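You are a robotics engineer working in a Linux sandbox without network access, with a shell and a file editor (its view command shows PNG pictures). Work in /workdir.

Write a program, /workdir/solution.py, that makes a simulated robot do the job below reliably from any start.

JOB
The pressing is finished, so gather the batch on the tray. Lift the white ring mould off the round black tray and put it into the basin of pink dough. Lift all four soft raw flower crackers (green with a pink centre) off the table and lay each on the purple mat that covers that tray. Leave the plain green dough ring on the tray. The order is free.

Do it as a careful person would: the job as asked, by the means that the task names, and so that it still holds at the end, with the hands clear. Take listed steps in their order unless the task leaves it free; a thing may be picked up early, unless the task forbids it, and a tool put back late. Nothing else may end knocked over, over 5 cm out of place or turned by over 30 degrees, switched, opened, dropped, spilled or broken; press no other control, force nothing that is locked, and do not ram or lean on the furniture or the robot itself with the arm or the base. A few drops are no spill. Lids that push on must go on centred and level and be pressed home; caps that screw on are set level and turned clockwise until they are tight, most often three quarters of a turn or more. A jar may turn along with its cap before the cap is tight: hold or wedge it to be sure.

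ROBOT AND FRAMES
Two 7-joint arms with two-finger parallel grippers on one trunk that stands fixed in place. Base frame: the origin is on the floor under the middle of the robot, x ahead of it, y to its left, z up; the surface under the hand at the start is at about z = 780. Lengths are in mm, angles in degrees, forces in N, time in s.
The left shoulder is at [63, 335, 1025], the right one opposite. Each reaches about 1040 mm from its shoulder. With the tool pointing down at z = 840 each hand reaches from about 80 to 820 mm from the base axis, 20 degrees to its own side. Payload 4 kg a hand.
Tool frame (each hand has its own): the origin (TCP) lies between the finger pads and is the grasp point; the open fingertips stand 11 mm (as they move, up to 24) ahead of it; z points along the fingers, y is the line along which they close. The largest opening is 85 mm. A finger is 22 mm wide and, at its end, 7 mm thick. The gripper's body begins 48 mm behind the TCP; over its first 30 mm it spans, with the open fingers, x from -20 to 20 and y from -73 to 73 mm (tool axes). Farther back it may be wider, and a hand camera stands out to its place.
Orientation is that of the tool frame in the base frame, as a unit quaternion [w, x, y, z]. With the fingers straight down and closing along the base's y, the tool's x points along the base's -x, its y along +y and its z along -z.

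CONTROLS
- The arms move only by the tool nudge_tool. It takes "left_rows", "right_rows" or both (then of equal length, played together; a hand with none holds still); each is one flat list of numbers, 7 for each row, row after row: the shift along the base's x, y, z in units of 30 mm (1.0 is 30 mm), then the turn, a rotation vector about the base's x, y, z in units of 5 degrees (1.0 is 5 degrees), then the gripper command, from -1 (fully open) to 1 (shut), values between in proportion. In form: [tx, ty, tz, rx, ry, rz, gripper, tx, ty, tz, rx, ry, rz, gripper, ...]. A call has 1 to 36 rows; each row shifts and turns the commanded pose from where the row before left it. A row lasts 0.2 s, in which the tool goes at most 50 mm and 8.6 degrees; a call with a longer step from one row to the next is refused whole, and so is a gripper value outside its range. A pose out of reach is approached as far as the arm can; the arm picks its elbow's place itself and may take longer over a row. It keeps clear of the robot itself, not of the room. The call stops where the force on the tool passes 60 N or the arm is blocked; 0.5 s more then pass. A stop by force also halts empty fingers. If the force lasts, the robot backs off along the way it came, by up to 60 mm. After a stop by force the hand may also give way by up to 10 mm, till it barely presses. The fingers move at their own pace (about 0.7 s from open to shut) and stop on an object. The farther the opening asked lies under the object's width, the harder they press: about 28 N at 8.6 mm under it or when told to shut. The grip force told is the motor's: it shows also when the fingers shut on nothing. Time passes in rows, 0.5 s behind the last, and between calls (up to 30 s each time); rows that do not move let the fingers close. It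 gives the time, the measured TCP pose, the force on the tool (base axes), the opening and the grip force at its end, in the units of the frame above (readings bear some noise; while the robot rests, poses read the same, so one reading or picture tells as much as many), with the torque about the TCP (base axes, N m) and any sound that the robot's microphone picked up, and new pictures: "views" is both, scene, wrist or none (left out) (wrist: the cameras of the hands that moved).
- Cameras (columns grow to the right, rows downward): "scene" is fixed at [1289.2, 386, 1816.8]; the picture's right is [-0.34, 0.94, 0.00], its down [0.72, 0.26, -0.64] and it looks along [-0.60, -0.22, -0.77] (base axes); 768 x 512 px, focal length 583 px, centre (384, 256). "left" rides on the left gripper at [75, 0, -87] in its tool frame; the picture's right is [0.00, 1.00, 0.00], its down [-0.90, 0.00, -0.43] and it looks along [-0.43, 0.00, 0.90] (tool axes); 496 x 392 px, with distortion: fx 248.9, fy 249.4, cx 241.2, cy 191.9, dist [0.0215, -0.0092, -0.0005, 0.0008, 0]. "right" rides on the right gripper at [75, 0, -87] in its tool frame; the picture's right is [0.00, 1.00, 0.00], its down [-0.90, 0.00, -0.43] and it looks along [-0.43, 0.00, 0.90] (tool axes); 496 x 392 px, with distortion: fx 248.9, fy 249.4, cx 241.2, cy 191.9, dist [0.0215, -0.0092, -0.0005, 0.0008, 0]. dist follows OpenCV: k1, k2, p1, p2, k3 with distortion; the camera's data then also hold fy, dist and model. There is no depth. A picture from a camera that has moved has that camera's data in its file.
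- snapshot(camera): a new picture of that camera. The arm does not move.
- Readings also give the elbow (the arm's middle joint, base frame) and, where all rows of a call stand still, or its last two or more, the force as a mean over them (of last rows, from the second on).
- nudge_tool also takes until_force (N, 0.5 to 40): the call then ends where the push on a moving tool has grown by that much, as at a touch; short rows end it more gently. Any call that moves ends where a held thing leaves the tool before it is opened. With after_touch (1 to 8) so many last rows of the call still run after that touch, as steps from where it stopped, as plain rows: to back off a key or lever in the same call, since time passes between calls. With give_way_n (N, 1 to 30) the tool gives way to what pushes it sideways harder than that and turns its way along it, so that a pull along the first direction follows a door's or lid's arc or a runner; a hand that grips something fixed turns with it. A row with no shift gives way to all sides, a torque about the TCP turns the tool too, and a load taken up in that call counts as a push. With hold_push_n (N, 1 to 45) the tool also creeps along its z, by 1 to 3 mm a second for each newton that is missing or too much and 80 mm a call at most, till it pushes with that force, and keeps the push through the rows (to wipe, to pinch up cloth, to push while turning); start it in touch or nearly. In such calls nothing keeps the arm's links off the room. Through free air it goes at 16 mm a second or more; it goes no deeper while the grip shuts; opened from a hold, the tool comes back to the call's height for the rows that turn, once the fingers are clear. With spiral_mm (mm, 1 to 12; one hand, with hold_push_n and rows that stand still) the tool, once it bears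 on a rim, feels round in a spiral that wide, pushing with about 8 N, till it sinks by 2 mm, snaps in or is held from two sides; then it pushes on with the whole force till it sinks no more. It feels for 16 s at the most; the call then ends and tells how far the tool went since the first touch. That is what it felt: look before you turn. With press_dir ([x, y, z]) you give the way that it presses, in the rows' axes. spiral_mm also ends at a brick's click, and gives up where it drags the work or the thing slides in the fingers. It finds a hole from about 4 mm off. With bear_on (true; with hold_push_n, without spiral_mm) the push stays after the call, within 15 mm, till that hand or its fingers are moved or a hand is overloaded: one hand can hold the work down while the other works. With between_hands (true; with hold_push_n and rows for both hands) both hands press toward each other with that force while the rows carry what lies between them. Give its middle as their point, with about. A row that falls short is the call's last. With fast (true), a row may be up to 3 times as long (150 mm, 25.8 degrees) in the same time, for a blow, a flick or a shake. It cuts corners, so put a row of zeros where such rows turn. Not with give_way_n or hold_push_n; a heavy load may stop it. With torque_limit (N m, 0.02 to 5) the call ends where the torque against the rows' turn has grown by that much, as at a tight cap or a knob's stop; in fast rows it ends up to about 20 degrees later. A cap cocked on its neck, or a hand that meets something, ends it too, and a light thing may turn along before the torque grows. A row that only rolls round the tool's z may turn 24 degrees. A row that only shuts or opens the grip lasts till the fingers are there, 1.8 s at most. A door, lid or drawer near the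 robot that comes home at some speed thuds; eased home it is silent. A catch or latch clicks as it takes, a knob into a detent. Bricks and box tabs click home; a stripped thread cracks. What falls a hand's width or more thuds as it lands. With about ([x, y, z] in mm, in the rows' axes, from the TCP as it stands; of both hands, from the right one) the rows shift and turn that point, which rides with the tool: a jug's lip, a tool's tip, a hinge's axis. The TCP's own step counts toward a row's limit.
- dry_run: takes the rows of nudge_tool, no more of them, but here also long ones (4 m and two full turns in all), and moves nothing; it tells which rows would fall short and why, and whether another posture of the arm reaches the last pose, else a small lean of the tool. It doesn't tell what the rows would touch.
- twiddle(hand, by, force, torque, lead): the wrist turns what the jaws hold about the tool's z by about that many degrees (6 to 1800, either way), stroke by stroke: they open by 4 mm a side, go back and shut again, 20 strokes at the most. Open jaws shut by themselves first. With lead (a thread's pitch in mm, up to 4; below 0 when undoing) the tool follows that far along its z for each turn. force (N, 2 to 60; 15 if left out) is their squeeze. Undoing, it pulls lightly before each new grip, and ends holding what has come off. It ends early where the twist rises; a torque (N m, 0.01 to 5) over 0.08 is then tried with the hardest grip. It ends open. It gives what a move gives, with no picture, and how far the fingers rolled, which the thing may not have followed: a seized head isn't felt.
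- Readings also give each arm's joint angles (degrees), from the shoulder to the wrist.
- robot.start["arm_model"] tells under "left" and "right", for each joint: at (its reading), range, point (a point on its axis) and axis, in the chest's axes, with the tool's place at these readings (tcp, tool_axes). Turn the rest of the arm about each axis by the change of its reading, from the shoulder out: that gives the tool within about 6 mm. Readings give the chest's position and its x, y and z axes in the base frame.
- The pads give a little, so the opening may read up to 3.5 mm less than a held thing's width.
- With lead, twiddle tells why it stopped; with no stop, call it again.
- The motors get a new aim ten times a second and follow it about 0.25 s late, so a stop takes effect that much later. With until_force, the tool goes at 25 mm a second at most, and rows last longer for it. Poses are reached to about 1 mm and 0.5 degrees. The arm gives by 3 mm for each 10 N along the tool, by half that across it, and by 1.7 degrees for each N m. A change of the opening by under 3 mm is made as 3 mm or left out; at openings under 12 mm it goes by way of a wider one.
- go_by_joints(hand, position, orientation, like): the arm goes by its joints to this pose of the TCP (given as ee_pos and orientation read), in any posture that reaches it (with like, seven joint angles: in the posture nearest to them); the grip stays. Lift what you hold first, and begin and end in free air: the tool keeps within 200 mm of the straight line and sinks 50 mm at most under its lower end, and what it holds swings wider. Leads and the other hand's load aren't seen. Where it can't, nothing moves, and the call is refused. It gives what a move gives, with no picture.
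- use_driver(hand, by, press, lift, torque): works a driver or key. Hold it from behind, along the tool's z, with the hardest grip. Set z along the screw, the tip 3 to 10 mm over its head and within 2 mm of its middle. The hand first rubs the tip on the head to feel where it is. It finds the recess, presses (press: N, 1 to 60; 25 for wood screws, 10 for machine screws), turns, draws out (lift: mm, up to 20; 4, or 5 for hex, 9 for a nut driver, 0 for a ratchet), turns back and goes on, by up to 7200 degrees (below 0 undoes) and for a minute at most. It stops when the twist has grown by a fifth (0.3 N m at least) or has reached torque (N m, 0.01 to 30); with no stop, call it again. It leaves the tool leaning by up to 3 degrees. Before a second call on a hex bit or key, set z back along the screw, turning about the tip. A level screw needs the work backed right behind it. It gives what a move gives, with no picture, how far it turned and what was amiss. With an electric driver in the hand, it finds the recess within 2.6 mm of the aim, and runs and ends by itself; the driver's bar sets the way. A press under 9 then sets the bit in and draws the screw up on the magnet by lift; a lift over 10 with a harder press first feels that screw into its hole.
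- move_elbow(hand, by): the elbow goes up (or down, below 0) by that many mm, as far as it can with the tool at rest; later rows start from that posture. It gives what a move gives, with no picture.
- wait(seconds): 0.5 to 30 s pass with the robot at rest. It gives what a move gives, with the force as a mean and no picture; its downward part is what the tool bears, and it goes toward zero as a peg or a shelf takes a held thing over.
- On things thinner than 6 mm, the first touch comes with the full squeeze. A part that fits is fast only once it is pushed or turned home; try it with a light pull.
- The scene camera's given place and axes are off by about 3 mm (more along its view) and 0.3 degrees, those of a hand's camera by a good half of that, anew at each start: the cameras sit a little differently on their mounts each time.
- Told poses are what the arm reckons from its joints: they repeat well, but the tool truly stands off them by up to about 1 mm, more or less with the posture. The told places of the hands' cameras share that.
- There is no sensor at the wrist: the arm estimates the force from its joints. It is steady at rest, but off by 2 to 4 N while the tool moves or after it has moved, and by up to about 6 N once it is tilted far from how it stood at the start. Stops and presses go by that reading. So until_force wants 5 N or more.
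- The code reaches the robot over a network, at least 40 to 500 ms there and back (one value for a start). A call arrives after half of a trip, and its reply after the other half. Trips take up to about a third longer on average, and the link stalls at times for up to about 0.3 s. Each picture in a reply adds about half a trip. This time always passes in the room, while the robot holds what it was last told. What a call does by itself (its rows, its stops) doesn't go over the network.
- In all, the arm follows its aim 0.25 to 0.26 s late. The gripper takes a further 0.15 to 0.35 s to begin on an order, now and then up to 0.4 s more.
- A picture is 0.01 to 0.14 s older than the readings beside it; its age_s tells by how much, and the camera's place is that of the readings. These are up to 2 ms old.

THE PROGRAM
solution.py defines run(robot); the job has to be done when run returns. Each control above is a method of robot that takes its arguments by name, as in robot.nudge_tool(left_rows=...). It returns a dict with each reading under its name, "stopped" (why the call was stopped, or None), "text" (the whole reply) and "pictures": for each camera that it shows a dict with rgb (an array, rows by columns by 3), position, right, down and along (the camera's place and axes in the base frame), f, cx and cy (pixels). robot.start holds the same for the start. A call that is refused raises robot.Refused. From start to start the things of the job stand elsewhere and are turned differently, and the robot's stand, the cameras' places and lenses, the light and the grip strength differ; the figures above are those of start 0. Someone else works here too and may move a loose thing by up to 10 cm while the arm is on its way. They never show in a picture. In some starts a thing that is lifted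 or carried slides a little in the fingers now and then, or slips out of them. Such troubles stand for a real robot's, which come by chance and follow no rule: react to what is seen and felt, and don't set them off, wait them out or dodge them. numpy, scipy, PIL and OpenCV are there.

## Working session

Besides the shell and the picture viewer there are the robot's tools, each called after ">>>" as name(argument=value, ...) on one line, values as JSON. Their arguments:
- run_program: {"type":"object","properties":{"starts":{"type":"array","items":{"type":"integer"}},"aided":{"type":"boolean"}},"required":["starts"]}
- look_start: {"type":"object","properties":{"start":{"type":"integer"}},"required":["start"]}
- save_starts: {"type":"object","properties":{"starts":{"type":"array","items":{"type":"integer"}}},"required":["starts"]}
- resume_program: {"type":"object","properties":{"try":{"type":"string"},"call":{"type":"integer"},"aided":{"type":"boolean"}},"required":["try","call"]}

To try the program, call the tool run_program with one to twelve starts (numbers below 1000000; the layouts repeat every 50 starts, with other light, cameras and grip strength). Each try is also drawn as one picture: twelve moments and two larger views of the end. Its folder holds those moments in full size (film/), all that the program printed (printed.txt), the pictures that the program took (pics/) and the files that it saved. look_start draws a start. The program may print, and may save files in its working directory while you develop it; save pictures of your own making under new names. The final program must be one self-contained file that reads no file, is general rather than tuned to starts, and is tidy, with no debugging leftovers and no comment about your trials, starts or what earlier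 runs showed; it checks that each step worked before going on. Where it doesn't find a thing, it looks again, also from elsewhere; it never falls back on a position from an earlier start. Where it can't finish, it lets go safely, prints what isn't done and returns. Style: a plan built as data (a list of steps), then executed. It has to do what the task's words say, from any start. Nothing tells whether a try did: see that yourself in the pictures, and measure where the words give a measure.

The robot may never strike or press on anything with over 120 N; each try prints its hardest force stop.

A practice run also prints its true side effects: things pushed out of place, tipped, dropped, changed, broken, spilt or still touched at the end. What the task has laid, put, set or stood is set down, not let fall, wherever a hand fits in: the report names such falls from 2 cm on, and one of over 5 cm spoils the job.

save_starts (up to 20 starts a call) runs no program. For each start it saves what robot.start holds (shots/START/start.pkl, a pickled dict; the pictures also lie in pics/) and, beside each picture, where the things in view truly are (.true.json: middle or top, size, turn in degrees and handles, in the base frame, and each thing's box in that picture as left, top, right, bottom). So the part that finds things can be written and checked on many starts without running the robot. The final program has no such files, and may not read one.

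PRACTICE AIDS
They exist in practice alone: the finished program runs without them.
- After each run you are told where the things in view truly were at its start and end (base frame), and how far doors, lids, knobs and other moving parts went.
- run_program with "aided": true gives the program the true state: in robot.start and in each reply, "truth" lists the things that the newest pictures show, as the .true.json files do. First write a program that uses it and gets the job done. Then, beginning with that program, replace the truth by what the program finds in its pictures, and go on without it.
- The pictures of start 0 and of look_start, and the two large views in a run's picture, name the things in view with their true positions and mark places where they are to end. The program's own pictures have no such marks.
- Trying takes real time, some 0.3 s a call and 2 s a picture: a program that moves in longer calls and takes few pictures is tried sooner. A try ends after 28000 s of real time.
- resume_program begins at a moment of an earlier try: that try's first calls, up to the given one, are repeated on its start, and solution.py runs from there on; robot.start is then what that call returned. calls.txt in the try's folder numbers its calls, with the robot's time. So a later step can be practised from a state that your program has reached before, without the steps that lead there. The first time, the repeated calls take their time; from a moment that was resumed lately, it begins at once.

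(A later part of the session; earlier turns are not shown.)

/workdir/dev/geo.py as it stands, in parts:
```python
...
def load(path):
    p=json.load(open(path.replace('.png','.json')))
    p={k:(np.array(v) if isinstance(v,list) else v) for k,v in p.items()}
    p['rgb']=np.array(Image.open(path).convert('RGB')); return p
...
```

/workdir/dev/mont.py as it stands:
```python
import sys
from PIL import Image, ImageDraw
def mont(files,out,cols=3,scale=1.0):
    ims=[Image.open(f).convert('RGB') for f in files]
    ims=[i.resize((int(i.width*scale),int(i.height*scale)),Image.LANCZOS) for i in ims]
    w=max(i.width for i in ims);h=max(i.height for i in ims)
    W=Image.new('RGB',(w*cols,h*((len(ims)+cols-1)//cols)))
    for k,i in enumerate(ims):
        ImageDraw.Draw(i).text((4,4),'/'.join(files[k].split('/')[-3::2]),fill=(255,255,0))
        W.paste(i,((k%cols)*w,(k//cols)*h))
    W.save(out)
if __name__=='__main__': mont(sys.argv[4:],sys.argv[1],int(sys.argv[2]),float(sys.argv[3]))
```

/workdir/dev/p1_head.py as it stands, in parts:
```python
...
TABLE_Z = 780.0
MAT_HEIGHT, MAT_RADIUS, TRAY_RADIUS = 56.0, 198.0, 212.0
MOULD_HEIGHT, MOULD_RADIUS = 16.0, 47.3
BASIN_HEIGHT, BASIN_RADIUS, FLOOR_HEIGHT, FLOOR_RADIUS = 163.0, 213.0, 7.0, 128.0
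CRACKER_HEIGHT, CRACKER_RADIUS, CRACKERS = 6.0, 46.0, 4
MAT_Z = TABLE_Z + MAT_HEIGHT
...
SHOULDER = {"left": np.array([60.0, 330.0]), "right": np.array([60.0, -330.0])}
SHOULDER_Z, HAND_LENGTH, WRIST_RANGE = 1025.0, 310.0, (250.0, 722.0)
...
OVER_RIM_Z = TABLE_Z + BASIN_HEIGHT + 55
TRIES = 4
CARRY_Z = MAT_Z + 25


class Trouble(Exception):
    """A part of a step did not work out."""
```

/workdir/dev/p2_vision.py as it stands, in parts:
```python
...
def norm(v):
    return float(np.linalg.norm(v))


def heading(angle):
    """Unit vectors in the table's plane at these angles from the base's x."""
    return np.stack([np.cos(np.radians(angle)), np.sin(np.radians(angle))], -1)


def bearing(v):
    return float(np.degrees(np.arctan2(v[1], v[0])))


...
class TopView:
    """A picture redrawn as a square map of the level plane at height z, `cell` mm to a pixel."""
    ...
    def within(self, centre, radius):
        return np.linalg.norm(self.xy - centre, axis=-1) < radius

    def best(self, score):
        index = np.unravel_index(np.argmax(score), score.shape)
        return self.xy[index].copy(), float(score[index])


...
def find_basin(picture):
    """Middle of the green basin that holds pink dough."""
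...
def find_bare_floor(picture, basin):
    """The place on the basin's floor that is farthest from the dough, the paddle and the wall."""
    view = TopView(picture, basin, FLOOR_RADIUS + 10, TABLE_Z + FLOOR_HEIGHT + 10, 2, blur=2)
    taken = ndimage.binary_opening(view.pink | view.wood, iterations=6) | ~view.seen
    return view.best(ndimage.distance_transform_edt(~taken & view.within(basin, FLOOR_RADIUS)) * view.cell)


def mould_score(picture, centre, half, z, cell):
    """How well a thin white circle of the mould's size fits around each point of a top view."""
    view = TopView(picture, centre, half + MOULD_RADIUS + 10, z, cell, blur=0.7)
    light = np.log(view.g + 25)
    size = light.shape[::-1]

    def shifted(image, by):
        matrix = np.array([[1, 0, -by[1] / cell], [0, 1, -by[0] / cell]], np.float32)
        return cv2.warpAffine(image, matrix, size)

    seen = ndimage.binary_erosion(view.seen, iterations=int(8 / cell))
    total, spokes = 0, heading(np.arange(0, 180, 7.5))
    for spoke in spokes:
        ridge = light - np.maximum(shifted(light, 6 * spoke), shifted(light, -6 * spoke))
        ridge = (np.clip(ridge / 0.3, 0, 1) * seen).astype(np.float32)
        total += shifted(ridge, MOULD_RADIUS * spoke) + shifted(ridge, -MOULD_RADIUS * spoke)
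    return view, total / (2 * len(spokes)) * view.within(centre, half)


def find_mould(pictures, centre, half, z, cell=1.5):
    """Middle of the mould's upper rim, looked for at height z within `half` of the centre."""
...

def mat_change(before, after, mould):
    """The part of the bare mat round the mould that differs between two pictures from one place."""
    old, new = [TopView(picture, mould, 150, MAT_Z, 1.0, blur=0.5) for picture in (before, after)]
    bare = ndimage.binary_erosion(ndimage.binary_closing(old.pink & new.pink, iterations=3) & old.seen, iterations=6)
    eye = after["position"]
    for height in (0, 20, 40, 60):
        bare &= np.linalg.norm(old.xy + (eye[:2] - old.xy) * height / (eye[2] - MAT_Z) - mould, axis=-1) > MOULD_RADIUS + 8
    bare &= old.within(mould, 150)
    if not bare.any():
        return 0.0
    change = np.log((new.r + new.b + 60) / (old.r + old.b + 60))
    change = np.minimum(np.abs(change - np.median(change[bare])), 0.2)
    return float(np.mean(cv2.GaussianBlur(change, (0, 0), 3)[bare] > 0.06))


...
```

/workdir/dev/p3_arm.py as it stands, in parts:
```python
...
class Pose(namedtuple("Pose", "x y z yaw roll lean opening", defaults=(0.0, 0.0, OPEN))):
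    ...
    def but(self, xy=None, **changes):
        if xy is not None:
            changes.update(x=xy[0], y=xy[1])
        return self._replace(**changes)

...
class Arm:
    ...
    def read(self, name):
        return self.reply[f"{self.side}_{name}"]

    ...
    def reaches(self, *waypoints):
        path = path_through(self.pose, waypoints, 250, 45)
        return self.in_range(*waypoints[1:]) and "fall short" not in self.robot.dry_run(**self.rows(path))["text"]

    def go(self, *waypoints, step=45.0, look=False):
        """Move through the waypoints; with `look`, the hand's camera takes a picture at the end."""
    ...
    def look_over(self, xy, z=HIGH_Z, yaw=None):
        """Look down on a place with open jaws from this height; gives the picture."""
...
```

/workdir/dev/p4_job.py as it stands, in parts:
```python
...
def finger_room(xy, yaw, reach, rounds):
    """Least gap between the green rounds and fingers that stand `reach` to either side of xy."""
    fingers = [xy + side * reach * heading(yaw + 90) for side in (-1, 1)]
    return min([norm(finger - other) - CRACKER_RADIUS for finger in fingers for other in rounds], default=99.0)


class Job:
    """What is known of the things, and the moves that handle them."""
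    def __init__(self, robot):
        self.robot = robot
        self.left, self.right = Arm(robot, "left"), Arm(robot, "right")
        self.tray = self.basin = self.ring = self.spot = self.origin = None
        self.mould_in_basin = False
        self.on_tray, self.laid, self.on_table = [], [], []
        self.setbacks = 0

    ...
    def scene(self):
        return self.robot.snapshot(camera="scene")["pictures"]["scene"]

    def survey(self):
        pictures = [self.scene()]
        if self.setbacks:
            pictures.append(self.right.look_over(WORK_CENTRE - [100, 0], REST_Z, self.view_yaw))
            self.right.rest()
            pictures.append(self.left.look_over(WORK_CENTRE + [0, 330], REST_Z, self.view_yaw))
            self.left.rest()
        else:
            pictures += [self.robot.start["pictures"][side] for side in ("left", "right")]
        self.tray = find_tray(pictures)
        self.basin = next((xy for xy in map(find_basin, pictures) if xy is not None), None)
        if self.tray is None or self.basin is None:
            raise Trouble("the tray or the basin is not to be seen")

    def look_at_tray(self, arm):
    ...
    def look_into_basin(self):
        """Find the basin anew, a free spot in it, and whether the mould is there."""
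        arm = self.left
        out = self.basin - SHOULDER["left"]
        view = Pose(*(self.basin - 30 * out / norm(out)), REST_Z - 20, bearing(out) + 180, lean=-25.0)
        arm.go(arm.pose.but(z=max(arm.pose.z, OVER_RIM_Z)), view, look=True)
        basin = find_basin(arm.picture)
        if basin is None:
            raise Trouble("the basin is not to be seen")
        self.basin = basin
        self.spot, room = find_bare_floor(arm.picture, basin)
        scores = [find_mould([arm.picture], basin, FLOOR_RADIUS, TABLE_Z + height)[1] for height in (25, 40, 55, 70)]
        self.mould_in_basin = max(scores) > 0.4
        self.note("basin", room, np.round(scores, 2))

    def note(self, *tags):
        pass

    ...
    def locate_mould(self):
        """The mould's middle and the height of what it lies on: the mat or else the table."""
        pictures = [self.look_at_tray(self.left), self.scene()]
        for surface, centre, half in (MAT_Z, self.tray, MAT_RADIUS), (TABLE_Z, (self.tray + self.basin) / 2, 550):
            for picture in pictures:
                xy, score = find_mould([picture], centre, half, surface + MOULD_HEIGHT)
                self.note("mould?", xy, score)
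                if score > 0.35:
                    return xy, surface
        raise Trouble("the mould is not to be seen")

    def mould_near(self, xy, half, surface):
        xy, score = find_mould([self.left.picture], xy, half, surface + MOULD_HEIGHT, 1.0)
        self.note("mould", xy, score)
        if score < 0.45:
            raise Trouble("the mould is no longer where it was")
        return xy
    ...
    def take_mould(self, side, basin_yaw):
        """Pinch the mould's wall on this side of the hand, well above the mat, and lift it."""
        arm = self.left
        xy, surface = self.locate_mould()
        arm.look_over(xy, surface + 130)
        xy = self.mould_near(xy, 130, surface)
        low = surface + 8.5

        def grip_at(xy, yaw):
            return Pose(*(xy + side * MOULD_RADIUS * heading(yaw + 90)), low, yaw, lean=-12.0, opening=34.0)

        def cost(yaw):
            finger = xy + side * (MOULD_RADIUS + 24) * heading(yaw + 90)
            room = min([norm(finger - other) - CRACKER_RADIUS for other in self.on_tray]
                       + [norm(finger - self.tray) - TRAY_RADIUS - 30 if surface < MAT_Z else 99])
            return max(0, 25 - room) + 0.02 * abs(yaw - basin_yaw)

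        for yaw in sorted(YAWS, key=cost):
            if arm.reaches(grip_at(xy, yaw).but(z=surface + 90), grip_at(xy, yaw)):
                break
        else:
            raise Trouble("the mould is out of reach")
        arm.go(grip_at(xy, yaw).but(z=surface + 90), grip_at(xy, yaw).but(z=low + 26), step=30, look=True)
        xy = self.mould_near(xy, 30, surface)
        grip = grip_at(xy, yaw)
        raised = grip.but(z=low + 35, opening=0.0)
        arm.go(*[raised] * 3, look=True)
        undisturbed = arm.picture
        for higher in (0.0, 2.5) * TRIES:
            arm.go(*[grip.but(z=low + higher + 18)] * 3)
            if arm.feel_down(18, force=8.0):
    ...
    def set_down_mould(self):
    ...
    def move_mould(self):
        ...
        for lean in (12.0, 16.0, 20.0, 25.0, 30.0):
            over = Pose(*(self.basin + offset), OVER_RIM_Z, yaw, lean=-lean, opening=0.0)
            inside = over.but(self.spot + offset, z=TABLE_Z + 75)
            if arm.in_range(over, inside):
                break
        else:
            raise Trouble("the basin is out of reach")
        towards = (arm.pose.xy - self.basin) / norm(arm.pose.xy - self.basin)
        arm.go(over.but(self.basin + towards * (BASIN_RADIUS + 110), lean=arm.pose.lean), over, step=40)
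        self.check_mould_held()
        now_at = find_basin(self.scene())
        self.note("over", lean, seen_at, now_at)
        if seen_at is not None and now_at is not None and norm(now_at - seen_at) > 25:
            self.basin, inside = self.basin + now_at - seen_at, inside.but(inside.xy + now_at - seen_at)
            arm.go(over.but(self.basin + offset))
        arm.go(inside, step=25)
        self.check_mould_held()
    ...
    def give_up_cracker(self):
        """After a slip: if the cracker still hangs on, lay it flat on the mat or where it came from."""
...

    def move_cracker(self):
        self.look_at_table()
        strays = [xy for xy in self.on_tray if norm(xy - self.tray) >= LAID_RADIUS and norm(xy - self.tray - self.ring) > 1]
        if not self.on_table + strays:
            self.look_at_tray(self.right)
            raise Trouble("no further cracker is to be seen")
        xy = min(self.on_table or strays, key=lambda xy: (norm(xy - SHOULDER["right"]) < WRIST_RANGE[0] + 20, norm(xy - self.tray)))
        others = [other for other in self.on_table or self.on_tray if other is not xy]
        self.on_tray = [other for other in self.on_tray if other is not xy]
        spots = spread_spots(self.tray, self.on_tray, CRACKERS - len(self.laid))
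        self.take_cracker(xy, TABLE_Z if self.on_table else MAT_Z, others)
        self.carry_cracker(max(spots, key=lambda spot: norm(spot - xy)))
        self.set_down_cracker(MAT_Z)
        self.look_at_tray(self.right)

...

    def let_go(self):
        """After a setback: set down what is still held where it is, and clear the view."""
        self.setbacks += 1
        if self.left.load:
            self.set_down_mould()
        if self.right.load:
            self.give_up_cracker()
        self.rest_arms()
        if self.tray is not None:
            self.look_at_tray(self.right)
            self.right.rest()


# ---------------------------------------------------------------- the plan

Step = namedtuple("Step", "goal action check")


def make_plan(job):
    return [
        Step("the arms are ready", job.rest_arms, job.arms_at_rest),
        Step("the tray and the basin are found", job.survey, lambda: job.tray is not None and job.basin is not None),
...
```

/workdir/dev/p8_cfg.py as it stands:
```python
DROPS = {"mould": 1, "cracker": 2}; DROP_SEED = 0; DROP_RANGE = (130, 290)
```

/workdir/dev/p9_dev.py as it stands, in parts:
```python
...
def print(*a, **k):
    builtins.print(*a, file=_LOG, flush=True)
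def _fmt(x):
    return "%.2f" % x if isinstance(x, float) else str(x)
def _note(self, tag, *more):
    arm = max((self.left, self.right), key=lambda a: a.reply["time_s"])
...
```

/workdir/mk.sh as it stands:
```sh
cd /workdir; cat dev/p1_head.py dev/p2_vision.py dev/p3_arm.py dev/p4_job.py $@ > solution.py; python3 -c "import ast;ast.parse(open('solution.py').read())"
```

View /workdir/v/a1.png

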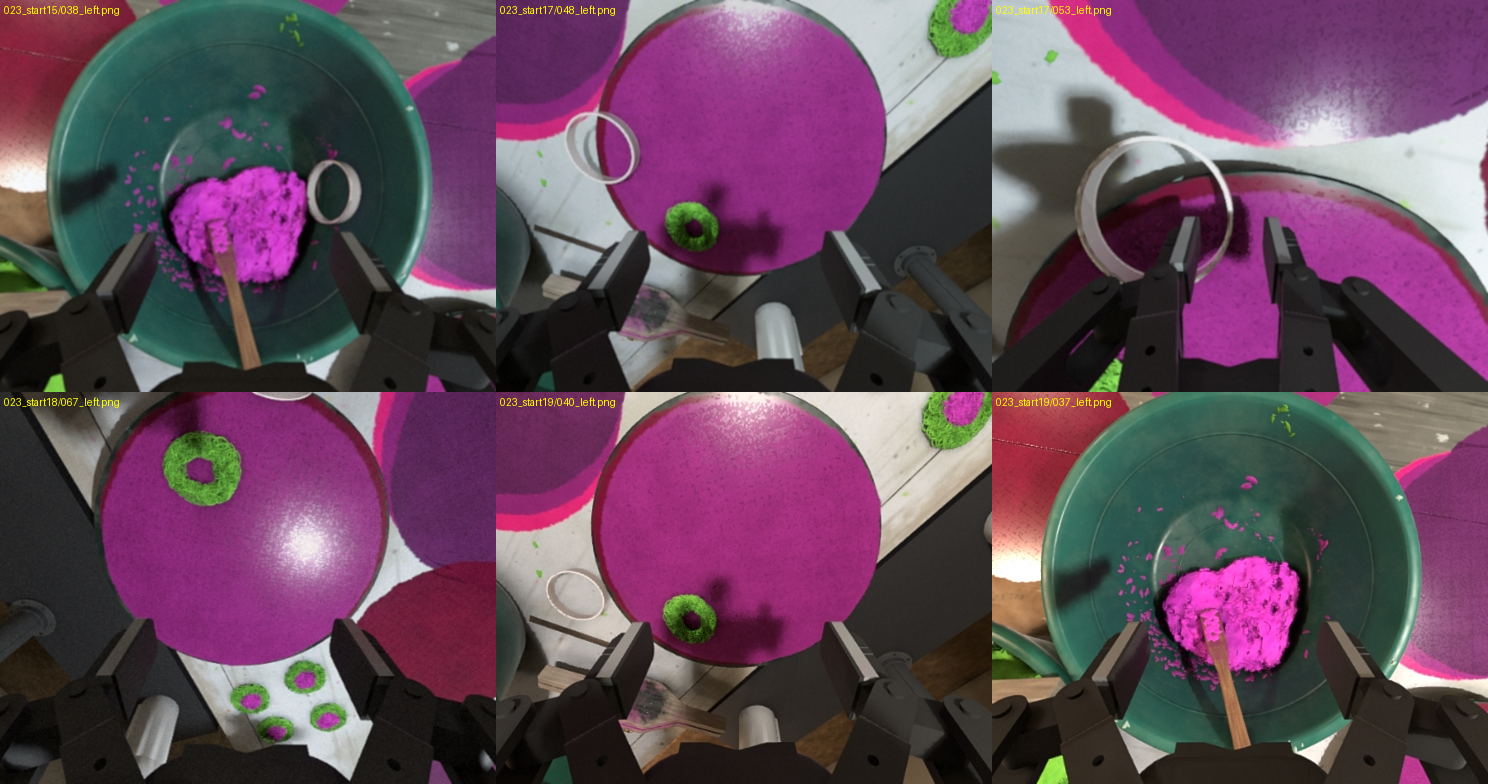

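```bash
cd /workdir && cat dev/geo.py | head -30; cat runs/023_start19/pics/040_left.json | cut -c1-600; grep -c . runs/023_start19/log.txt
```

```text
import numpy as np, cv2, json
from PIL import Image
def load(path):
    p=json.load(open(path.replace('.png','.json')))
    p={k:(np.array(v) if isinstance(v,list) else v) for k,v in p.items()}
    p['rgb']=np.array(Image.open(path).convert('RGB')); return p
def project(pic,P):
    d=np.asarray(P,float)-pic['position']
    z=d@pic['along']; z=np.where(z<1,np.nan,z)
    x=d@pic['right']/z; y=d@pic['down']/z
    if 'dist' in pic:
        k1,k2,p1,p2,k3=pic['dist']; r2=x*x+y*y
        k=1+k1*r2+k2*r2**2+k3*r2**3
        x,y=x*k+2*p1*x*y+p2*(r2+2*x*x), y*k+p1*(r2+2*y*y)+2*p2*x*y
        x=np.where(r2>3,np.nan,x)
    return np.stack([pic['cx']+pic['f']*x,pic['cy']+pic.get('fy',pic['f'])*y],-1)
def ortho(pic,c,half,z,res):
    n=int(2*half/res)
    a=(np.arange(n)-(n-1)/2)*res
    X,Y=np.meshgrid(c[0]+a,c[1]+a,indexing='ij')
    uv=np.nan_to_num(project(pic,np.stack([X,Y,np.full_like(X,z)],-1)),nan=-10).astype(np.float32)
    return cv2.remap(pic['rgb'],uv[...,0],uv[...,1],cv2.INTER_LINEAR)
{"position": [479.1, -88.8, 1177.9], "right": [-0.7632, -0.6462, 0.001], "down": [-0.5841, 0.6905, 0.4268], "along": [-0.2766, 0.3252, -0.9043], "f": 248.9, "cx": 241.2, "cy": 191.9, "fy": 249.4, "dist": [0.0215, -0.0092, -0.0005, 0.0008, 0], "model": "radial", "age_s": 0.023}
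37
```

```bash
cd /workdir && cat > dev/t_pale.py <<'E'
import sys,glob,re,os
sys.path.insert(0,'dev')
exec(open('dev/p1_head.py').read()+open('dev/p2_vision.py').read())
from geo import load
res=[]
for d in sorted(glob.glob('runs/02[013]_*'))+sorted(glob.glob('runs/017_*')):
    if not os.path.exists(d+'/log.txt'): continue
    ins=[l for l in open(d+'/log.txt') if l.startswith('  basin')]
    pics=[]
    for f in sorted(glob.glob(d+'/pics/*_left.png'))[1:]:
        p=load(f)
        if p['position'][1]>330 and p['position'][0]>550 and p['along'][2]<-0.97: pics.append((f,p))
    out=[]
    for f,p in pics:
        b=find_basin(p)
        if b is None: continue
        v=TopView(p,b,BASIN_RADIUS,TABLE_Z+BASIN_HEIGHT,1.0,blur=0.7)
        inside=v.within(b,BASIN_RADIUS-25)&v.seen
        lo=np.minimum(np.minimum(v.r,v.g),v.b);hi=np.maximum(np.maximum(v.r,v.g),v.b)
        ref=np.median(v.g[inside&v.teal])
        pale=(lo>0.75*hi)&(lo>1.25*ref)&inside
        lab,n=ndimage.label(ndimage.binary_dilation(pale,iterations=2))
        sz=sorted([int((pale&(lab==i+1)).sum()) for i in range(n)])[::-1]
        out.append((f[-12:-9],int(ref),int(pale.sum()),sz[:2]))
    print(d[5:],out)
E
python3 dev/t_pale.py
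```

```text
020_start10 [('004', 59, 1742, [737, 644])]
020_start105 [('004', 60, 297, [288, 4])]
020_start5 [('004', 57, 347, [268, 33])]
020_start55 [('004', 69, 308, [303, 3])]
020_start7 [('004', 65, 291, [288, 2])]
020_start8 [('004', 67, 1006, [524, 290])]
021_start10 [('006', 62, 1679, [679, 672]), ('031', 55, 2708, [870, 780])]
021_start11 [('006', 73, 309, [305, 2]), ('032', 62, 1136, [823, 312])]
021_start12 [('006', 76, 274, [266, 4]), ('030', 74, 1135, [876, 257])]
021_start13 [('006', 79, 1728, [799, 684]), ('031', 74, 2490, [814, 722])]
021_start14 [('006', 60, 143, [67, 43]), ('031', 58, 1361, [694, 568])]
021_start55 [('006', 72, 309, [304, 3]), ('040', 69, 1205, [898, 307])]
021_start7 [('006', 75, 268, [264, 2]), ('032', 66, 1019, [734, 281])]
021_start8 [('006', 79, 976, [495, 282]), ('032', 70, 1316, [803, 290])]
023_start15 [('006', 71, 564, [293, 220]), ('038', 72, 1804, [1516, 286]), ('050', 64, 1919, [1528, 287]), ('062', 67, 1919, [1536, 288])]
023_start16 [('006', 64, 290, [285, 2]), ('037', 62, 1005, [710, 288])]
023_start17 [('006', 67, 313, [304, 3]), ('045', 65, 279, [279]), ('063', 72, 307, [295, 4]), ('081', 68, 297, [293, 2])]
023_start18 [('006', 68, 1382, [627, 452]), ('033', 68, 553, [319, 83]), ('064', 65, 575, [345, 79]), ('076', 67, 573, [325, 94])]
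023_start19 [('006', 70, 402, [321, 80]), ('037', 81, 380, [329, 51]), ('049', 72, 347, [345, 1]), ('061', 71, 406, [345, 57])]
023_start4 [('006', 73, 383, [368, 7]), ('037', 70, 336, [335, 1]), ('063', 68, 1246, [912, 333])]
017_start3 [('006', 67, 233, [233]), ('029', 68, 992, [751, 240])]
017_start4 [('006', 74, 353, [349, 3]), ('029', 68, 1284, [924, 357])]
017_start5 [('006', 55, 328, [291, 14]), ('029', 60, 1100, [887, 207])]
017_start6 [('006', 64, 267, [267]), ('031', 59, 1150, [842, 307])]
```

```bash
cd /workdir && python3 - <<'E'
s=open('dev/t_pale.py').read()
a=s.index("        lab,n="); b=s.index("    print(d[5:]")
s=s[:a]+"""        r=[]
        for k,sat in ((1.25,0.75),(1.1,0.65)):
            pale=(lo>sat*hi)&(lo>k*ref)&inside
            loop=ndimage.binary_closing(pale,iterations=3)
            r.append(int((ndimage.binary_fill_holes(loop)&~loop).sum()))
        out.append((f[-12:-9],r))
"""+s[b:]
open('dev/t_pale2.py','w').write(s)
E
python3 dev/t_pale2.py
cat > dev/t_m2.py <<'E'
import sys,glob,re,os
sys.path.insert(0,'dev')
exec(open('dev/p1_head.py').read()+open('dev/p2_vision.py').read())
from geo import load
def score2(picture, centre, half, z, cell, mode):
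    view = TopView(picture, centre, half + MOULD_RADIUS + 10, z, cell, blur=0.7)
    light = np.log(view.g + 25)
    size = light.shape[::-1]
    def shifted(image, by):
        matrix = np.array([[1, 0, -by[1] / cell], [0, 1, -by[0] / cell]], np.float32)
        return cv2.warpAffine(image, matrix, size)
    seen = ndimage.binary_erosion(view.seen, iterations=int(8 / cell))
    if mode>=1: seen&=~ndimage.binary_dilation(view.green,iterations=2)
    total, spokes = 0, heading(np.arange(0, 180, 7.5))
    for spoke in spokes:
        if mode<2:
            ridge = light - np.maximum(shifted(light, 6 * spoke), shifted(light, -6 * spoke))
            ridge = np.clip(ridge / 0.3, 0, 1)
        else:
            a=np.minimum(shifted(light, 6 * spoke),shifted(light, 3 * spoke)); b=np.minimum(shifted(light, -6 * spoke),shifted(light, -3 * spoke))
            ridge = np.clip((light-np.maximum(a,b)) / (0.3 if mode==2 else 0.18), 0, 1)
        ridge = (ridge * seen).astype(np.float32)
        total += shifted(ridge, MOULD_RADIUS * spoke) + shifted(ridge, -MOULD_RADIUS * spoke)
    return view.best(total / (2 * len(spokes)) * view.within(centre, half))
for f,c,h,z in [('19/pics/040_left',(566,228),550,796),('19/pics/041_scene',(566,228),550,796),('19/pics/040_left',(398,8),230,852),('19/pics/041_scene',(398,8),230,852),('17/pics/048_left',(406,60),230,852),('17/pics/053_left',(568,153),30,852),('17/pics/049_scene',(406,60),230,852),('15/pics/041_left',(402,8),230,852),('15/pics/041_left',(566,228),550,796),('15/pics/042_scene',(566,228),550,796),('15/pics/042_scene',(402,8),230,852),('18/pics/068_scene',(566,228),550,796),('18/pics/068_scene',(398,8),230,852),('19/pics/009_left',(398,8),230,852),('19/pics/010_scene',(398,8),230,852),('19/pics/014_left',(370,-25),30,852)]:
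    p=load('runs/023_start'+f+'.png')
    print(f,z,*['| %s %.2f'%(np.round(x).astype(int),s) for x,s in [score2(p,np.array(c,float),h,z,1.5 if h>100 else 1,m) for m in range(4)]])
E
python3 dev/t_m2.py
```

```text
020_start10 [('004', [0, 268])]
020_start105 [('004', [0, 99])]
020_start5 [('004', [0, 80])]
020_start55 [('004', [0, 39])]
020_start7 [('004', [0, 0])]
020_start8 [('004', [0, 117])]
021_start10 [('006', [0, 75]), ('031', [2560, 2543])]
021_start11 [('006', [0, 123]), ('032', [2616, 2630])]
021_start12 [('006', [0, 102]), ('030', [2673, 2674])]
021_start13 [('006', [0, 0]), ('031', [2642, 2674])]
021_start14 [('006', [0, 0]), ('031', [2639, 2580])]
021_start55 [('006', [0, 114]), ('040', [2613, 2629])]
021_start7 [('006', [0, 110]), ('032', [2642, 2675])]
021_start8 [('006', [0, 86]), ('032', [2616, 2615])]
023_start15 [('006', [0, 114]), ('038', [1830, 1878]), ('050', [1832, 1892]), ('062', [1832, 1853])]
023_start16 [('006', [0, 102]), ('037', [3030, 2941])]
023_start17 [('006', [0, 101]), ('045', [0, 75]), ('063', [0, 103]), ('081', [0, 75])]
023_start18 [('006', [0, 32]), ('033', [0, 94]), ('064', [0, 285]), ('076', [0, 65])]
023_start19 [('006', [0, 97]), ('037', [0, 95]), ('049', [0, 87]), ('061', [0, 134])]
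023_start4 [('006', [0, 197]), ('037', [0, 292]), ('063', [2578, 2747])]
017_start3 [('006', [0, 32]), ('029', [2598, 2610])]
017_start4 [('006', [0, 103]), ('029', [2604, 2591])]
017_start5 [('006', [0, 109]), ('029', [2547, 2454])]
017_start6 [('006', [0, 0]), ('031', [2569, 2560])]
19/pics/040_left 796 | [562 248] 0.31 | [562 248] 0.31 | [562 248] 0.32 | [562 248] 0.53
19/pics/041_scene 796 | [557 238] 0.23 | [557 238] 0.23 | [686 386] 0.24 | [686 386] 0.35
19/pics/040_left 852 | [402 136] 0.20 | [212 143] 0.12 | [552 -28] 0.12 | [ 464 -122] 0.17
19/pics/041_scene 852 | [512 125] 0.18 | [512 125] 0.18 | [512 125] 0.18 | [508 130] 0.22
17/pics/048_left 852 | [570 154] 0.53 | [570 154] 0.53 | [570 154] 0.53 | [570 154] 0.58
17/pics/053_left 852 | [571 146] 0.35 | [571 146] 0.35 | [571 146] 0.35 | [571 146] 0.42
17/pics/049_scene 852 | [570 148] 0.67 | [570 148] 0.67 | [571 150] 0.68 | [571 150] 0.70
15/pics/041_left 852 | [400 136] 0.22 | [555 -31] 0.11 | [555 -31] 0.12 | [555 -31] 0.15
15/pics/041_left 796 | [376 154] 0.15 | [658  92] 0.12 | [658  92] 0.12 | [540 508] 0.15
15/pics/042_scene 796 | [653 555] 0.22 | [653 555] 0.22 | [653 555] 0.24 | [653 555] 0.35
15/pics/042_scene 852 | [393 140] 0.23 | [285 128] 0.22 | [285 128] 0.23 | [288 125] 0.27
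18/pics/068_scene 796 | [719 424] 0.19 | [719 424] 0.19 | [719 424] 0.19 | [719 424] 0.28
18/pics/068_scene 852 | [536 -98] 0.13 | [536 -98] 0.13 | [ 506 -126] 0.15 | [ 506 -126] 0.20
19/pics/009_left 852 | [372 -20] 0.98 | [372 -20] 0.98 | [372 -20] 0.98 | [372 -20] 0.99
19/pics/010_scene 852 | [368 -30] 1.00 | [368 -30] 1.00 | [368 -30] 1.00 | [368 -30] 1.00
19/pics/014_left 852 | [372 -24] 0.56 | [372 -24] 0.56 | [373 -24] 0.58 | [373 -24] 0.62
```

```bash
cd /workdir && ls runs/023_start4/pics/*_left.png | sed 's/.*\///' | tr '\n' ' '; python3 dev/mont.py v/a1.png 3 0.9 $(ls runs/023_start4/pics/*_left.png | tail -6)
```

```text
000_left.png 006_left.png 009_left.png 012_left.png 014_left.png 015_left.png 021_left.png 025_left.png 037_left.png 040_left.png 043_left.png 045_left.png 047_left.png 052_left.png 063_left.png 
```

View /workdir/v/a1.png

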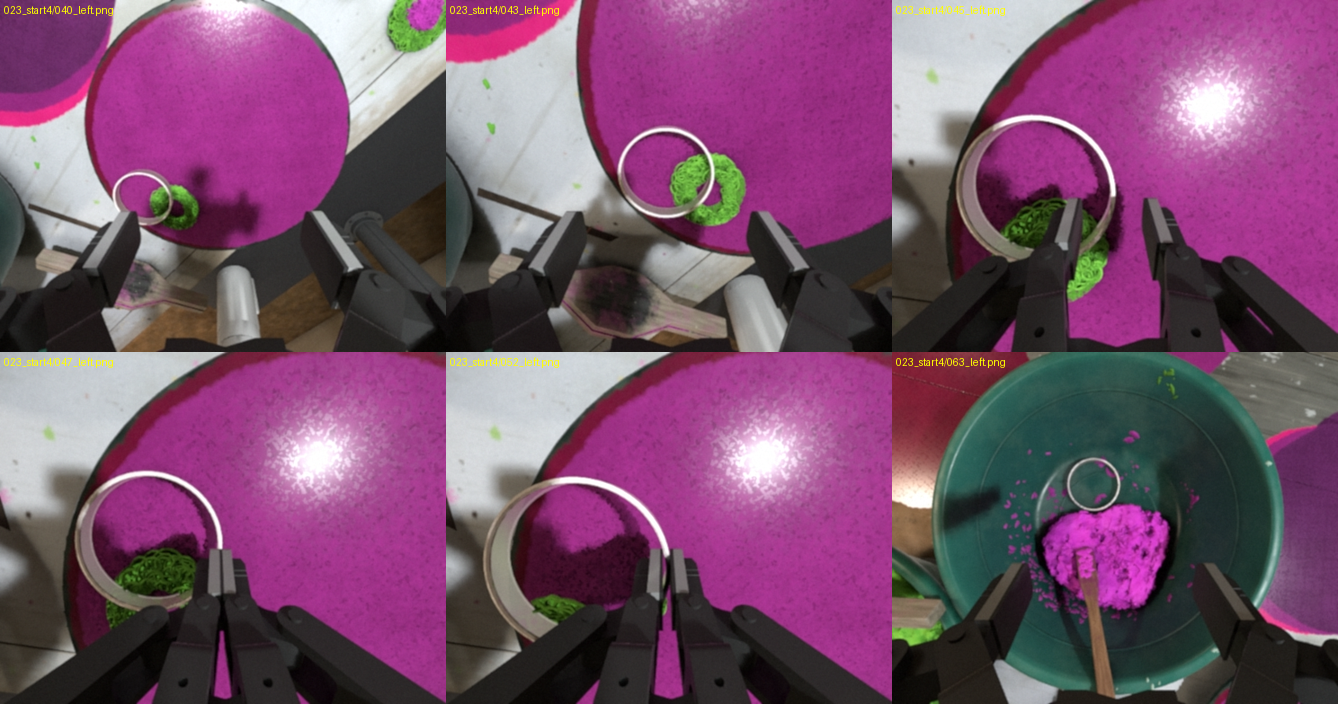

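```bash
cd /workdir && cp -r dev dev_bak_023 && python3 - <<'E'
import re
def sub(path, old, new):
    s=open(path).read(); assert s.count(old)==1,(s.count(old),old); open(path,'w').write(s.replace(old,new))
V='dev/p2_vision.py'; J='dev/p4_job.py'; H='dev/p1_head.py'
s=open(V).read()
a=s.index("def mould_score"); b=s.index("def mat_change")
s=s[:a]+'''def find_mould(picture, centre, half, z, cell=1.5):
    """Where a thin white circle of the mould's size fits best at height z, within `half` of the centre, and how well."""
    view = TopView(picture, centre, half + MOULD_RADIUS + 10, z, cell, blur=0.7)
    light = np.log(view.g + 25)

    def shifted(image, by):
        matrix = np.array([[1, 0, -by[1] / cell], [0, 1, -by[0] / cell]], np.float32)
        return cv2.warpAffine(image, matrix, light.shape[::-1])

    usable = ndimage.binary_erosion(view.seen, iterations=int(8 / cell))
    usable &= ~ndimage.binary_dilation(view.green | view.teal, iterations=2)
    total, spokes = 0, heading(np.arange(0, 180, 7.5))
    for spoke in spokes:
        beside = [np.minimum(shifted(light, 3 * way * spoke), shifted(light, 6 * way * spoke)) for way in (-1, 1)]
        ridge = (np.clip((light - np.maximum(*beside)) / 0.18, 0, 1) * usable).astype(np.float32)
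        total += shifted(ridge, MOULD_RADIUS * spoke) + shifted(ridge, -MOULD_RADIUS * spoke)
    return view.best(total / (2 * len(spokes)) * view.within(centre, half))


def white_loop_in(picture, basin):
    """Whether a white loop, flat or leaning, lies inside the basin's rim."""
    view = TopView(picture, basin, BASIN_RADIUS, TABLE_Z + BASIN_HEIGHT, 1.0, blur=0.7)
    inside = view.within(basin, BASIN_RADIUS - 20) & view.seen
    least, most = np.min([view.r, view.g, view.b], 0), np.max([view.r, view.g, view.b], 0)
    white = inside & (least > 0.75 * most) & (least > 1.25 * np.median(view.g[inside & view.teal]))
    for gap in (3, 10):
        loop = ndimage.binary_closing(white, iterations=3) if gap == 3 else ndimage.binary_dilation(white, iterations=gap)
        if np.sum(ndimage.binary_fill_holes(loop) & ~loop) > 400:
            return True
    return False


'''+s[b:]
open(V,'w').write(s)
E
cat > dev/t_pale3.py <<'E'
import sys,glob,re,os
sys.path.insert(0,'dev')
exec(open('dev/p1_head.py').read()+open('dev/p2_vision.py').read())
from geo import load
for d in sorted(glob.glob('runs/02[013]_*'))+sorted(glob.glob('runs/01[5-7]_*')):
    out=[]
    for f in sorted(glob.glob(d+'/pics/*_left.png'))[1:]:
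        p=load(f)
        if not(p['position'][1]>330 and p['position'][0]>550 and p['along'][2]<-0.97): continue
        b=find_basin(p)
        if b is None: continue
        view=TopView(p,b,BASIN_RADIUS,TABLE_Z+BASIN_HEIGHT,1.0,blur=0.7)
        inside = view.within(b, BASIN_RADIUS - 20) & view.seen
        least, most = np.min([view.r, view.g, view.b], 0), np.max([view.r, view.g, view.b], 0)
        r=[]
        for k in (1.25,1.5):
          white = inside & (least > 0.75 * most) & (least > k * np.median(view.g[inside & view.teal]))
          for g in (2,8):
            loop=ndimage.binary_dilation(white,iterations=g); r.append(int(np.sum(ndimage.binary_fill_holes(loop) & ~loop)))
        out.append(r)
    print(d[5:],*out)
E
python3 dev/t_pale3.py
```

```text
020_start10 [1, 0, 0, 0]
020_start105 [0, 0, 0, 0]
020_start5 [2, 8, 0, 0]
020_start55 [0, 0, 0, 0]
020_start7 [0, 0, 0, 0]
020_start8 [0, 0, 0, 0]
021_start10 [0, 1, 0, 0] [2251, 1410, 2315, 1459]
021_start11 [0, 0, 0, 0] [2300, 1448, 2350, 1486]
021_start12 [0, 8, 0, 0] [2354, 1488, 2419, 1543]
021_start13 [0, 0, 0, 0] [2325, 1468, 2384, 1518]
021_start14 [0, 0, 0, 0] [2319, 1462, 2377, 1512]
021_start55 [0, 0, 0, 0] [2300, 1448, 2377, 1510]
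021_start7 [0, 0, 0, 0] [2327, 1469, 2384, 1517]
021_start8 [1, 0, 0, 0] [2301, 1447, 2362, 1498]
023_start15 [1, 0, 0, 0] [1554, 825, 0, 901] [1557, 820, 0, 887] [1557, 824, 1641, 881]
023_start16 [0, 1, 0, 0] [2684, 1738, 0, 1901]
023_start17 [0, 0, 0, 0] [0, 0, 0, 0] [0, 0, 0, 0] [0, 0, 0, 0]
023_start18 [1, 0, 0, 0] [12, 0, 0, 0] [8, 2, 0, 0] [15, 0, 0, 0]
023_start19 [0, 0, 0, 0] [0, 0, 0, 0] [0, 0, 0, 0] [0, 0, 0, 0]
023_start4 [0, 0, 0, 0] [0, 0, 0, 0] [2265, 1465, 2338, 1480]
015_start3
016_start3 [0, 0, 0, 0] [2296, 1446, 2357, 1491]
016_start4 [1, 0, 0, 0] [2278, 1463, 2346, 1481]
017_start3 [0, 0, 0, 0] [2284, 1436, 2356, 1494]
017_start4 [0, 2, 0, 0] [2286, 1476, 2354, 1492]
017_start5 [1, 0, 0, 0] [2237, 1398, 2320, 1466]
017_start6 [0, 0, 0, 0] [2256, 1415, 2314, 1460]
```

```bash
cd /workdir && python3 - <<'E'
def sub(path, old, new):
    s=open(path).read(); assert s.count(old)==1,(s.count(old),old); open(path,'w').write(s.replace(old,new))
V='dev/p2_vision.py'; J='dev/p4_job.py'; H='dev/p1_head.py'
sub(V,'''    for gap in (3, 10):
        loop = ndimage.binary_closing(white, iterations=3) if gap == 3 else ndimage.binary_dilation(white, iterations=gap)
        if np.sum(ndimage.binary_fill_holes(loop) & ~loop) > 400:
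            return True
    return False
''','''    loop = ndimage.binary_dilation(white, iterations=8)
    return np.sum(ndimage.binary_fill_holes(loop) & ~loop) > 300
''')
sub(J,'''        self.spot, room = find_bare_floor(arm.picture, basin)
        scores = [find_mould([arm.picture], basin, FLOOR_RADIUS, TABLE_Z + height)[1] for height in (25, 40, 55, 70)]
        self.mould_in_basin = max(scores) > 0.4
        self.note("basin", room, np.round(scores, 2))
''','''        self.spot = find_bare_floor(arm.picture, basin)
        self.mould_in_basin = white_loop_in(arm.picture, basin)
        self.note("basin")
''')
sub(V,'''view.within(basin, FLOOR_RADIUS)) * view.cell)''','''view.within(basin, FLOOR_RADIUS)))[0]''')
sub(J,'''        pictures = [self.look_at_tray(self.left), self.scene()]
        for surface, centre, half in (MAT_Z, self.tray, MAT_RADIUS), (TABLE_Z, (self.tray + self.basin) / 2, 550):
            for picture in pictures:
                xy, score = find_mould([picture], centre, half, surface + MOULD_HEIGHT)
                self.note("mould?", xy, score)
                if score > 0.35:
                    return xy, surface
        raise Trouble("the mould is not to be seen")

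    def mould_near(self, xy, half, surface):
        xy, score = find_mould([self.left.picture], xy, half, surface + MOULD_HEIGHT, 1.0)
        self.note("mould", xy, score)
        if score < 0.45:
''','''        picture = self.look_at_tray(self.left)
        way = bearing(self.basin - self.tray)
        for turn in (0, 60, -60, None):
            on_mat = *find_mould(picture, self.tray, TRAY_RADIUS, MAT_Z + MOULD_HEIGHT), MAT_Z
            on_table = *find_mould(picture, self.tray, 500, TABLE_Z + MOULD_HEIGHT), TABLE_Z
            xy, score, surface = max(on_mat, on_table, key=lambda found: found[1])
            self.note("mould?", on_mat, on_table)
            if score > MOULD_FIT and norm(xy - self.basin) > BASIN_RADIUS:
                return xy, surface
            if turn is not None:
                picture = self.left.look_over(self.tray + (TRAY_RADIUS + 60) * heading(way + turn), yaw=self.view_yaw)
        raise Trouble("the mould is not to be seen")

    def mould_near(self, xy, half, surface):
        xy, score = find_mould(self.left.picture, xy, half, surface + MOULD_HEIGHT, 1.0)
        self.note("mould", xy, score)
        if score < MOULD_FIT:
''')
sub(J,'''        arm.look_over(xy, surface + 130)
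        xy = self.mould_near''','''        arm.look_over(xy, MAT_Z + 130)
        xy = self.mould_near''')
sub(J,'''            finger = xy + side * (MOULD_RADIUS + 24) * heading(yaw + 90)
            room = min([norm(finger - other) - CRACKER_RADIUS for other in self.on_tray]
                       + [norm(finger - self.tray) - TRAY_RADIUS - 30 if surface < MAT_Z else 99])
            return max(0, 25 - room) + 0.02 * abs(yaw - basin_yaw)
''','''            wall = grip_at(xy, yaw).xy
            room = finger_room(wall, yaw, 24, self.on_tray)
            if surface < MAT_Z:
                room = min(norm(wall - self.tray) - TRAY_RADIUS - 50, norm(wall - self.basin) - BASIN_RADIUS - 70)
            return max(0, 25 - room) + 0.02 * abs(yaw - basin_yaw)
''')
sub(J,'''        arm.go(grip_at(xy, yaw).but(z=surface + 90), grip_at(xy, yaw).but(z=low + 26), step=30, look=True)''',
'''        arm.go(grip_at(xy, yaw).but(z=arm.pose.z), grip_at(xy, yaw).but(z=low + 26), step=30, look=True)''')
sub(J,'''            if arm.reaches(grip_at(xy, yaw).but(z=surface + 90), grip_at(xy, yaw)):''','''            if arm.reaches(grip_at(xy, yaw).but(z=arm.pose.z), grip_at(xy, yaw)):''')
sub(J,'''        arm.go(over.but(self.basin + towards * (BASIN_RADIUS + 110), lean=arm.pose.lean), over, step=40)''',
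'''        arm.go(arm.pose.but(z=max(arm.pose.z, MAT_Z + 40)),
               over.but(self.basin + towards * (BASIN_RADIUS + 110), lean=arm.pose.lean), over, step=40)''')
sub(H,'''TRIES = 4
CARRY_Z = MAT_Z + 25
''','''CARRY_Z = MAT_Z + 25
MOULD_FIT = 0.32
TRIES = 4
''')
# order of picks: crackers that gave trouble go last
sub(J,'''        xy = min(self.on_table or strays, key=lambda xy: (norm(xy - SHOULDER["right"]) < WRIST_RANGE[0] + 20, norm(xy - self.tray)))
''','''        xy = min(self.on_table or strays, key=self.awkwardness)
        self.tried.append(xy)
''')
sub(J,'''    def move_cracker(self):
''','''    def awkwardness(self, xy):
        """Sort key: last come crackers tried in vain, then those close to the shoulder, then those far from the tray."""
        return (sum(norm(xy - other) < 30 for other in self.tried),
                norm(xy - SHOULDER["right"]) < WRIST_RANGE[0] + 20, norm(xy - self.tray))

    def move_cracker(self):
''')
sub(J,'''        self.on_tray, self.laid, self.on_table = [], [], []''','''        self.on_tray, self.laid, self.on_table, self.tried = [], [], [], []''')
s=open(J).read()
a=s.index("Step = namedtuple")
s=s[:a]+'''Step = namedtuple("Step", "goal action check essential", defaults=(False,))


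def make_plan(job):
    return [
        Step("the arms are ready", job.rest_arms, job.arms_at_rest, essential=True),
        Step("the tray and the basin are found", job.survey, job.surveyed, essential=True),
        Step("the mould lies in the basin", job.move_mould, lambda: job.mould_in_basin),
        Step("the green ring is found", lambda: job.look_at_tray(job.right), lambda: job.ring is not None, essential=True),
        *[Step(f"cracker {count} lies on the mat", job.move_cracker, lambda count=count: len(job.laid) >= count)
          for count in range(1, CRACKERS + 1)],
        Step("the hands are clear", job.rest_arms, job.arms_at_rest),
    ]


def carry_out(step, job):
    """Try a step until its check holds; tells whether it did."""
    for _ in range(TRIES):
        try:
            step.action()
        except (Trouble, job.robot.Refused) as trouble:
            print(f"Setback before {step.goal}: {trouble}")
            job.recover()
        if step.check():
            return True
    return False


def run(robot):
    job = Job(robot)
    plan = make_plan(job)
    for step in plan:
        if not carry_out(step, job) and step.essential:
            break
    for step in plan:
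        if not step.check():
            print("Not done:", step.goal)
'''
a=s.index("    def let_go(self):"); b=s.index("# ---------------------------------------------------------------- the plan")
s=s[:a]+'''    def let_go(self):
        if self.left.load:
            self.set_down_mould()
        if self.right.load:
            self.give_up_cracker()

    def take_stock(self):
        if self.tray is not None:
            self.look_at_tray(self.right)

    def recover(self):
        """After a setback: set down what is still held, see how the tray stands, and clear the view."""
        self.setbacks += 1
        for action in self.let_go, self.rest_arms, self.take_stock, self.right.rest:
            try:
                action()
            except (Trouble, self.robot.Refused) as trouble:
                print(f"Setback while recovering: {trouble}")


'''+s[b:]
s=s.replace('''        if self.tray is None or self.basin is None:
            raise Trouble("the tray or the basin is not to be seen")
''','''        if not self.surveyed():
            raise Trouble("the tray or the basin is not to be seen")

    def surveyed(self):
        return self.tray is not None and self.basin is not None
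''')
open(J,'w').write(s)
sub('dev/p9_dev.py','''def _fmt(x):
''','''def _fmt(x):
    if isinstance(x, tuple): return "(" + " ".join(map(_fmt, x)) + ")"
''')
E
sh mk.sh dev/p9_dev.py dev/p8_cfg.py dev/p8_drop.py; sed -n '/def let_go/,/the plan/p' dev/p4_job.py | head -5
```

```text
    def let_go(self):
        if self.left.load:
            self.set_down_mould()
        if self.right.load:
            self.give_up_cracker()
```

```bash
cd /workdir && python3 - <<'E'
def sub(path, old, new):
    s=open(path).read(); assert s.count(old)==1,(s.count(old),old); open(path,'w').write(s.replace(old,new))
sub('dev/p4_job.py','''for action in self.let_go, self.rest_arms, self.take_stock, self.right.rest:''','''for action in [self.let_go] * TRIES + [self.rest_arms, self.take_stock, self.right.rest]:''')
E
sh mk.sh dev/p9_dev.py dev/p8_cfg.py dev/p8_drop.py
```

```text
(no output)
```

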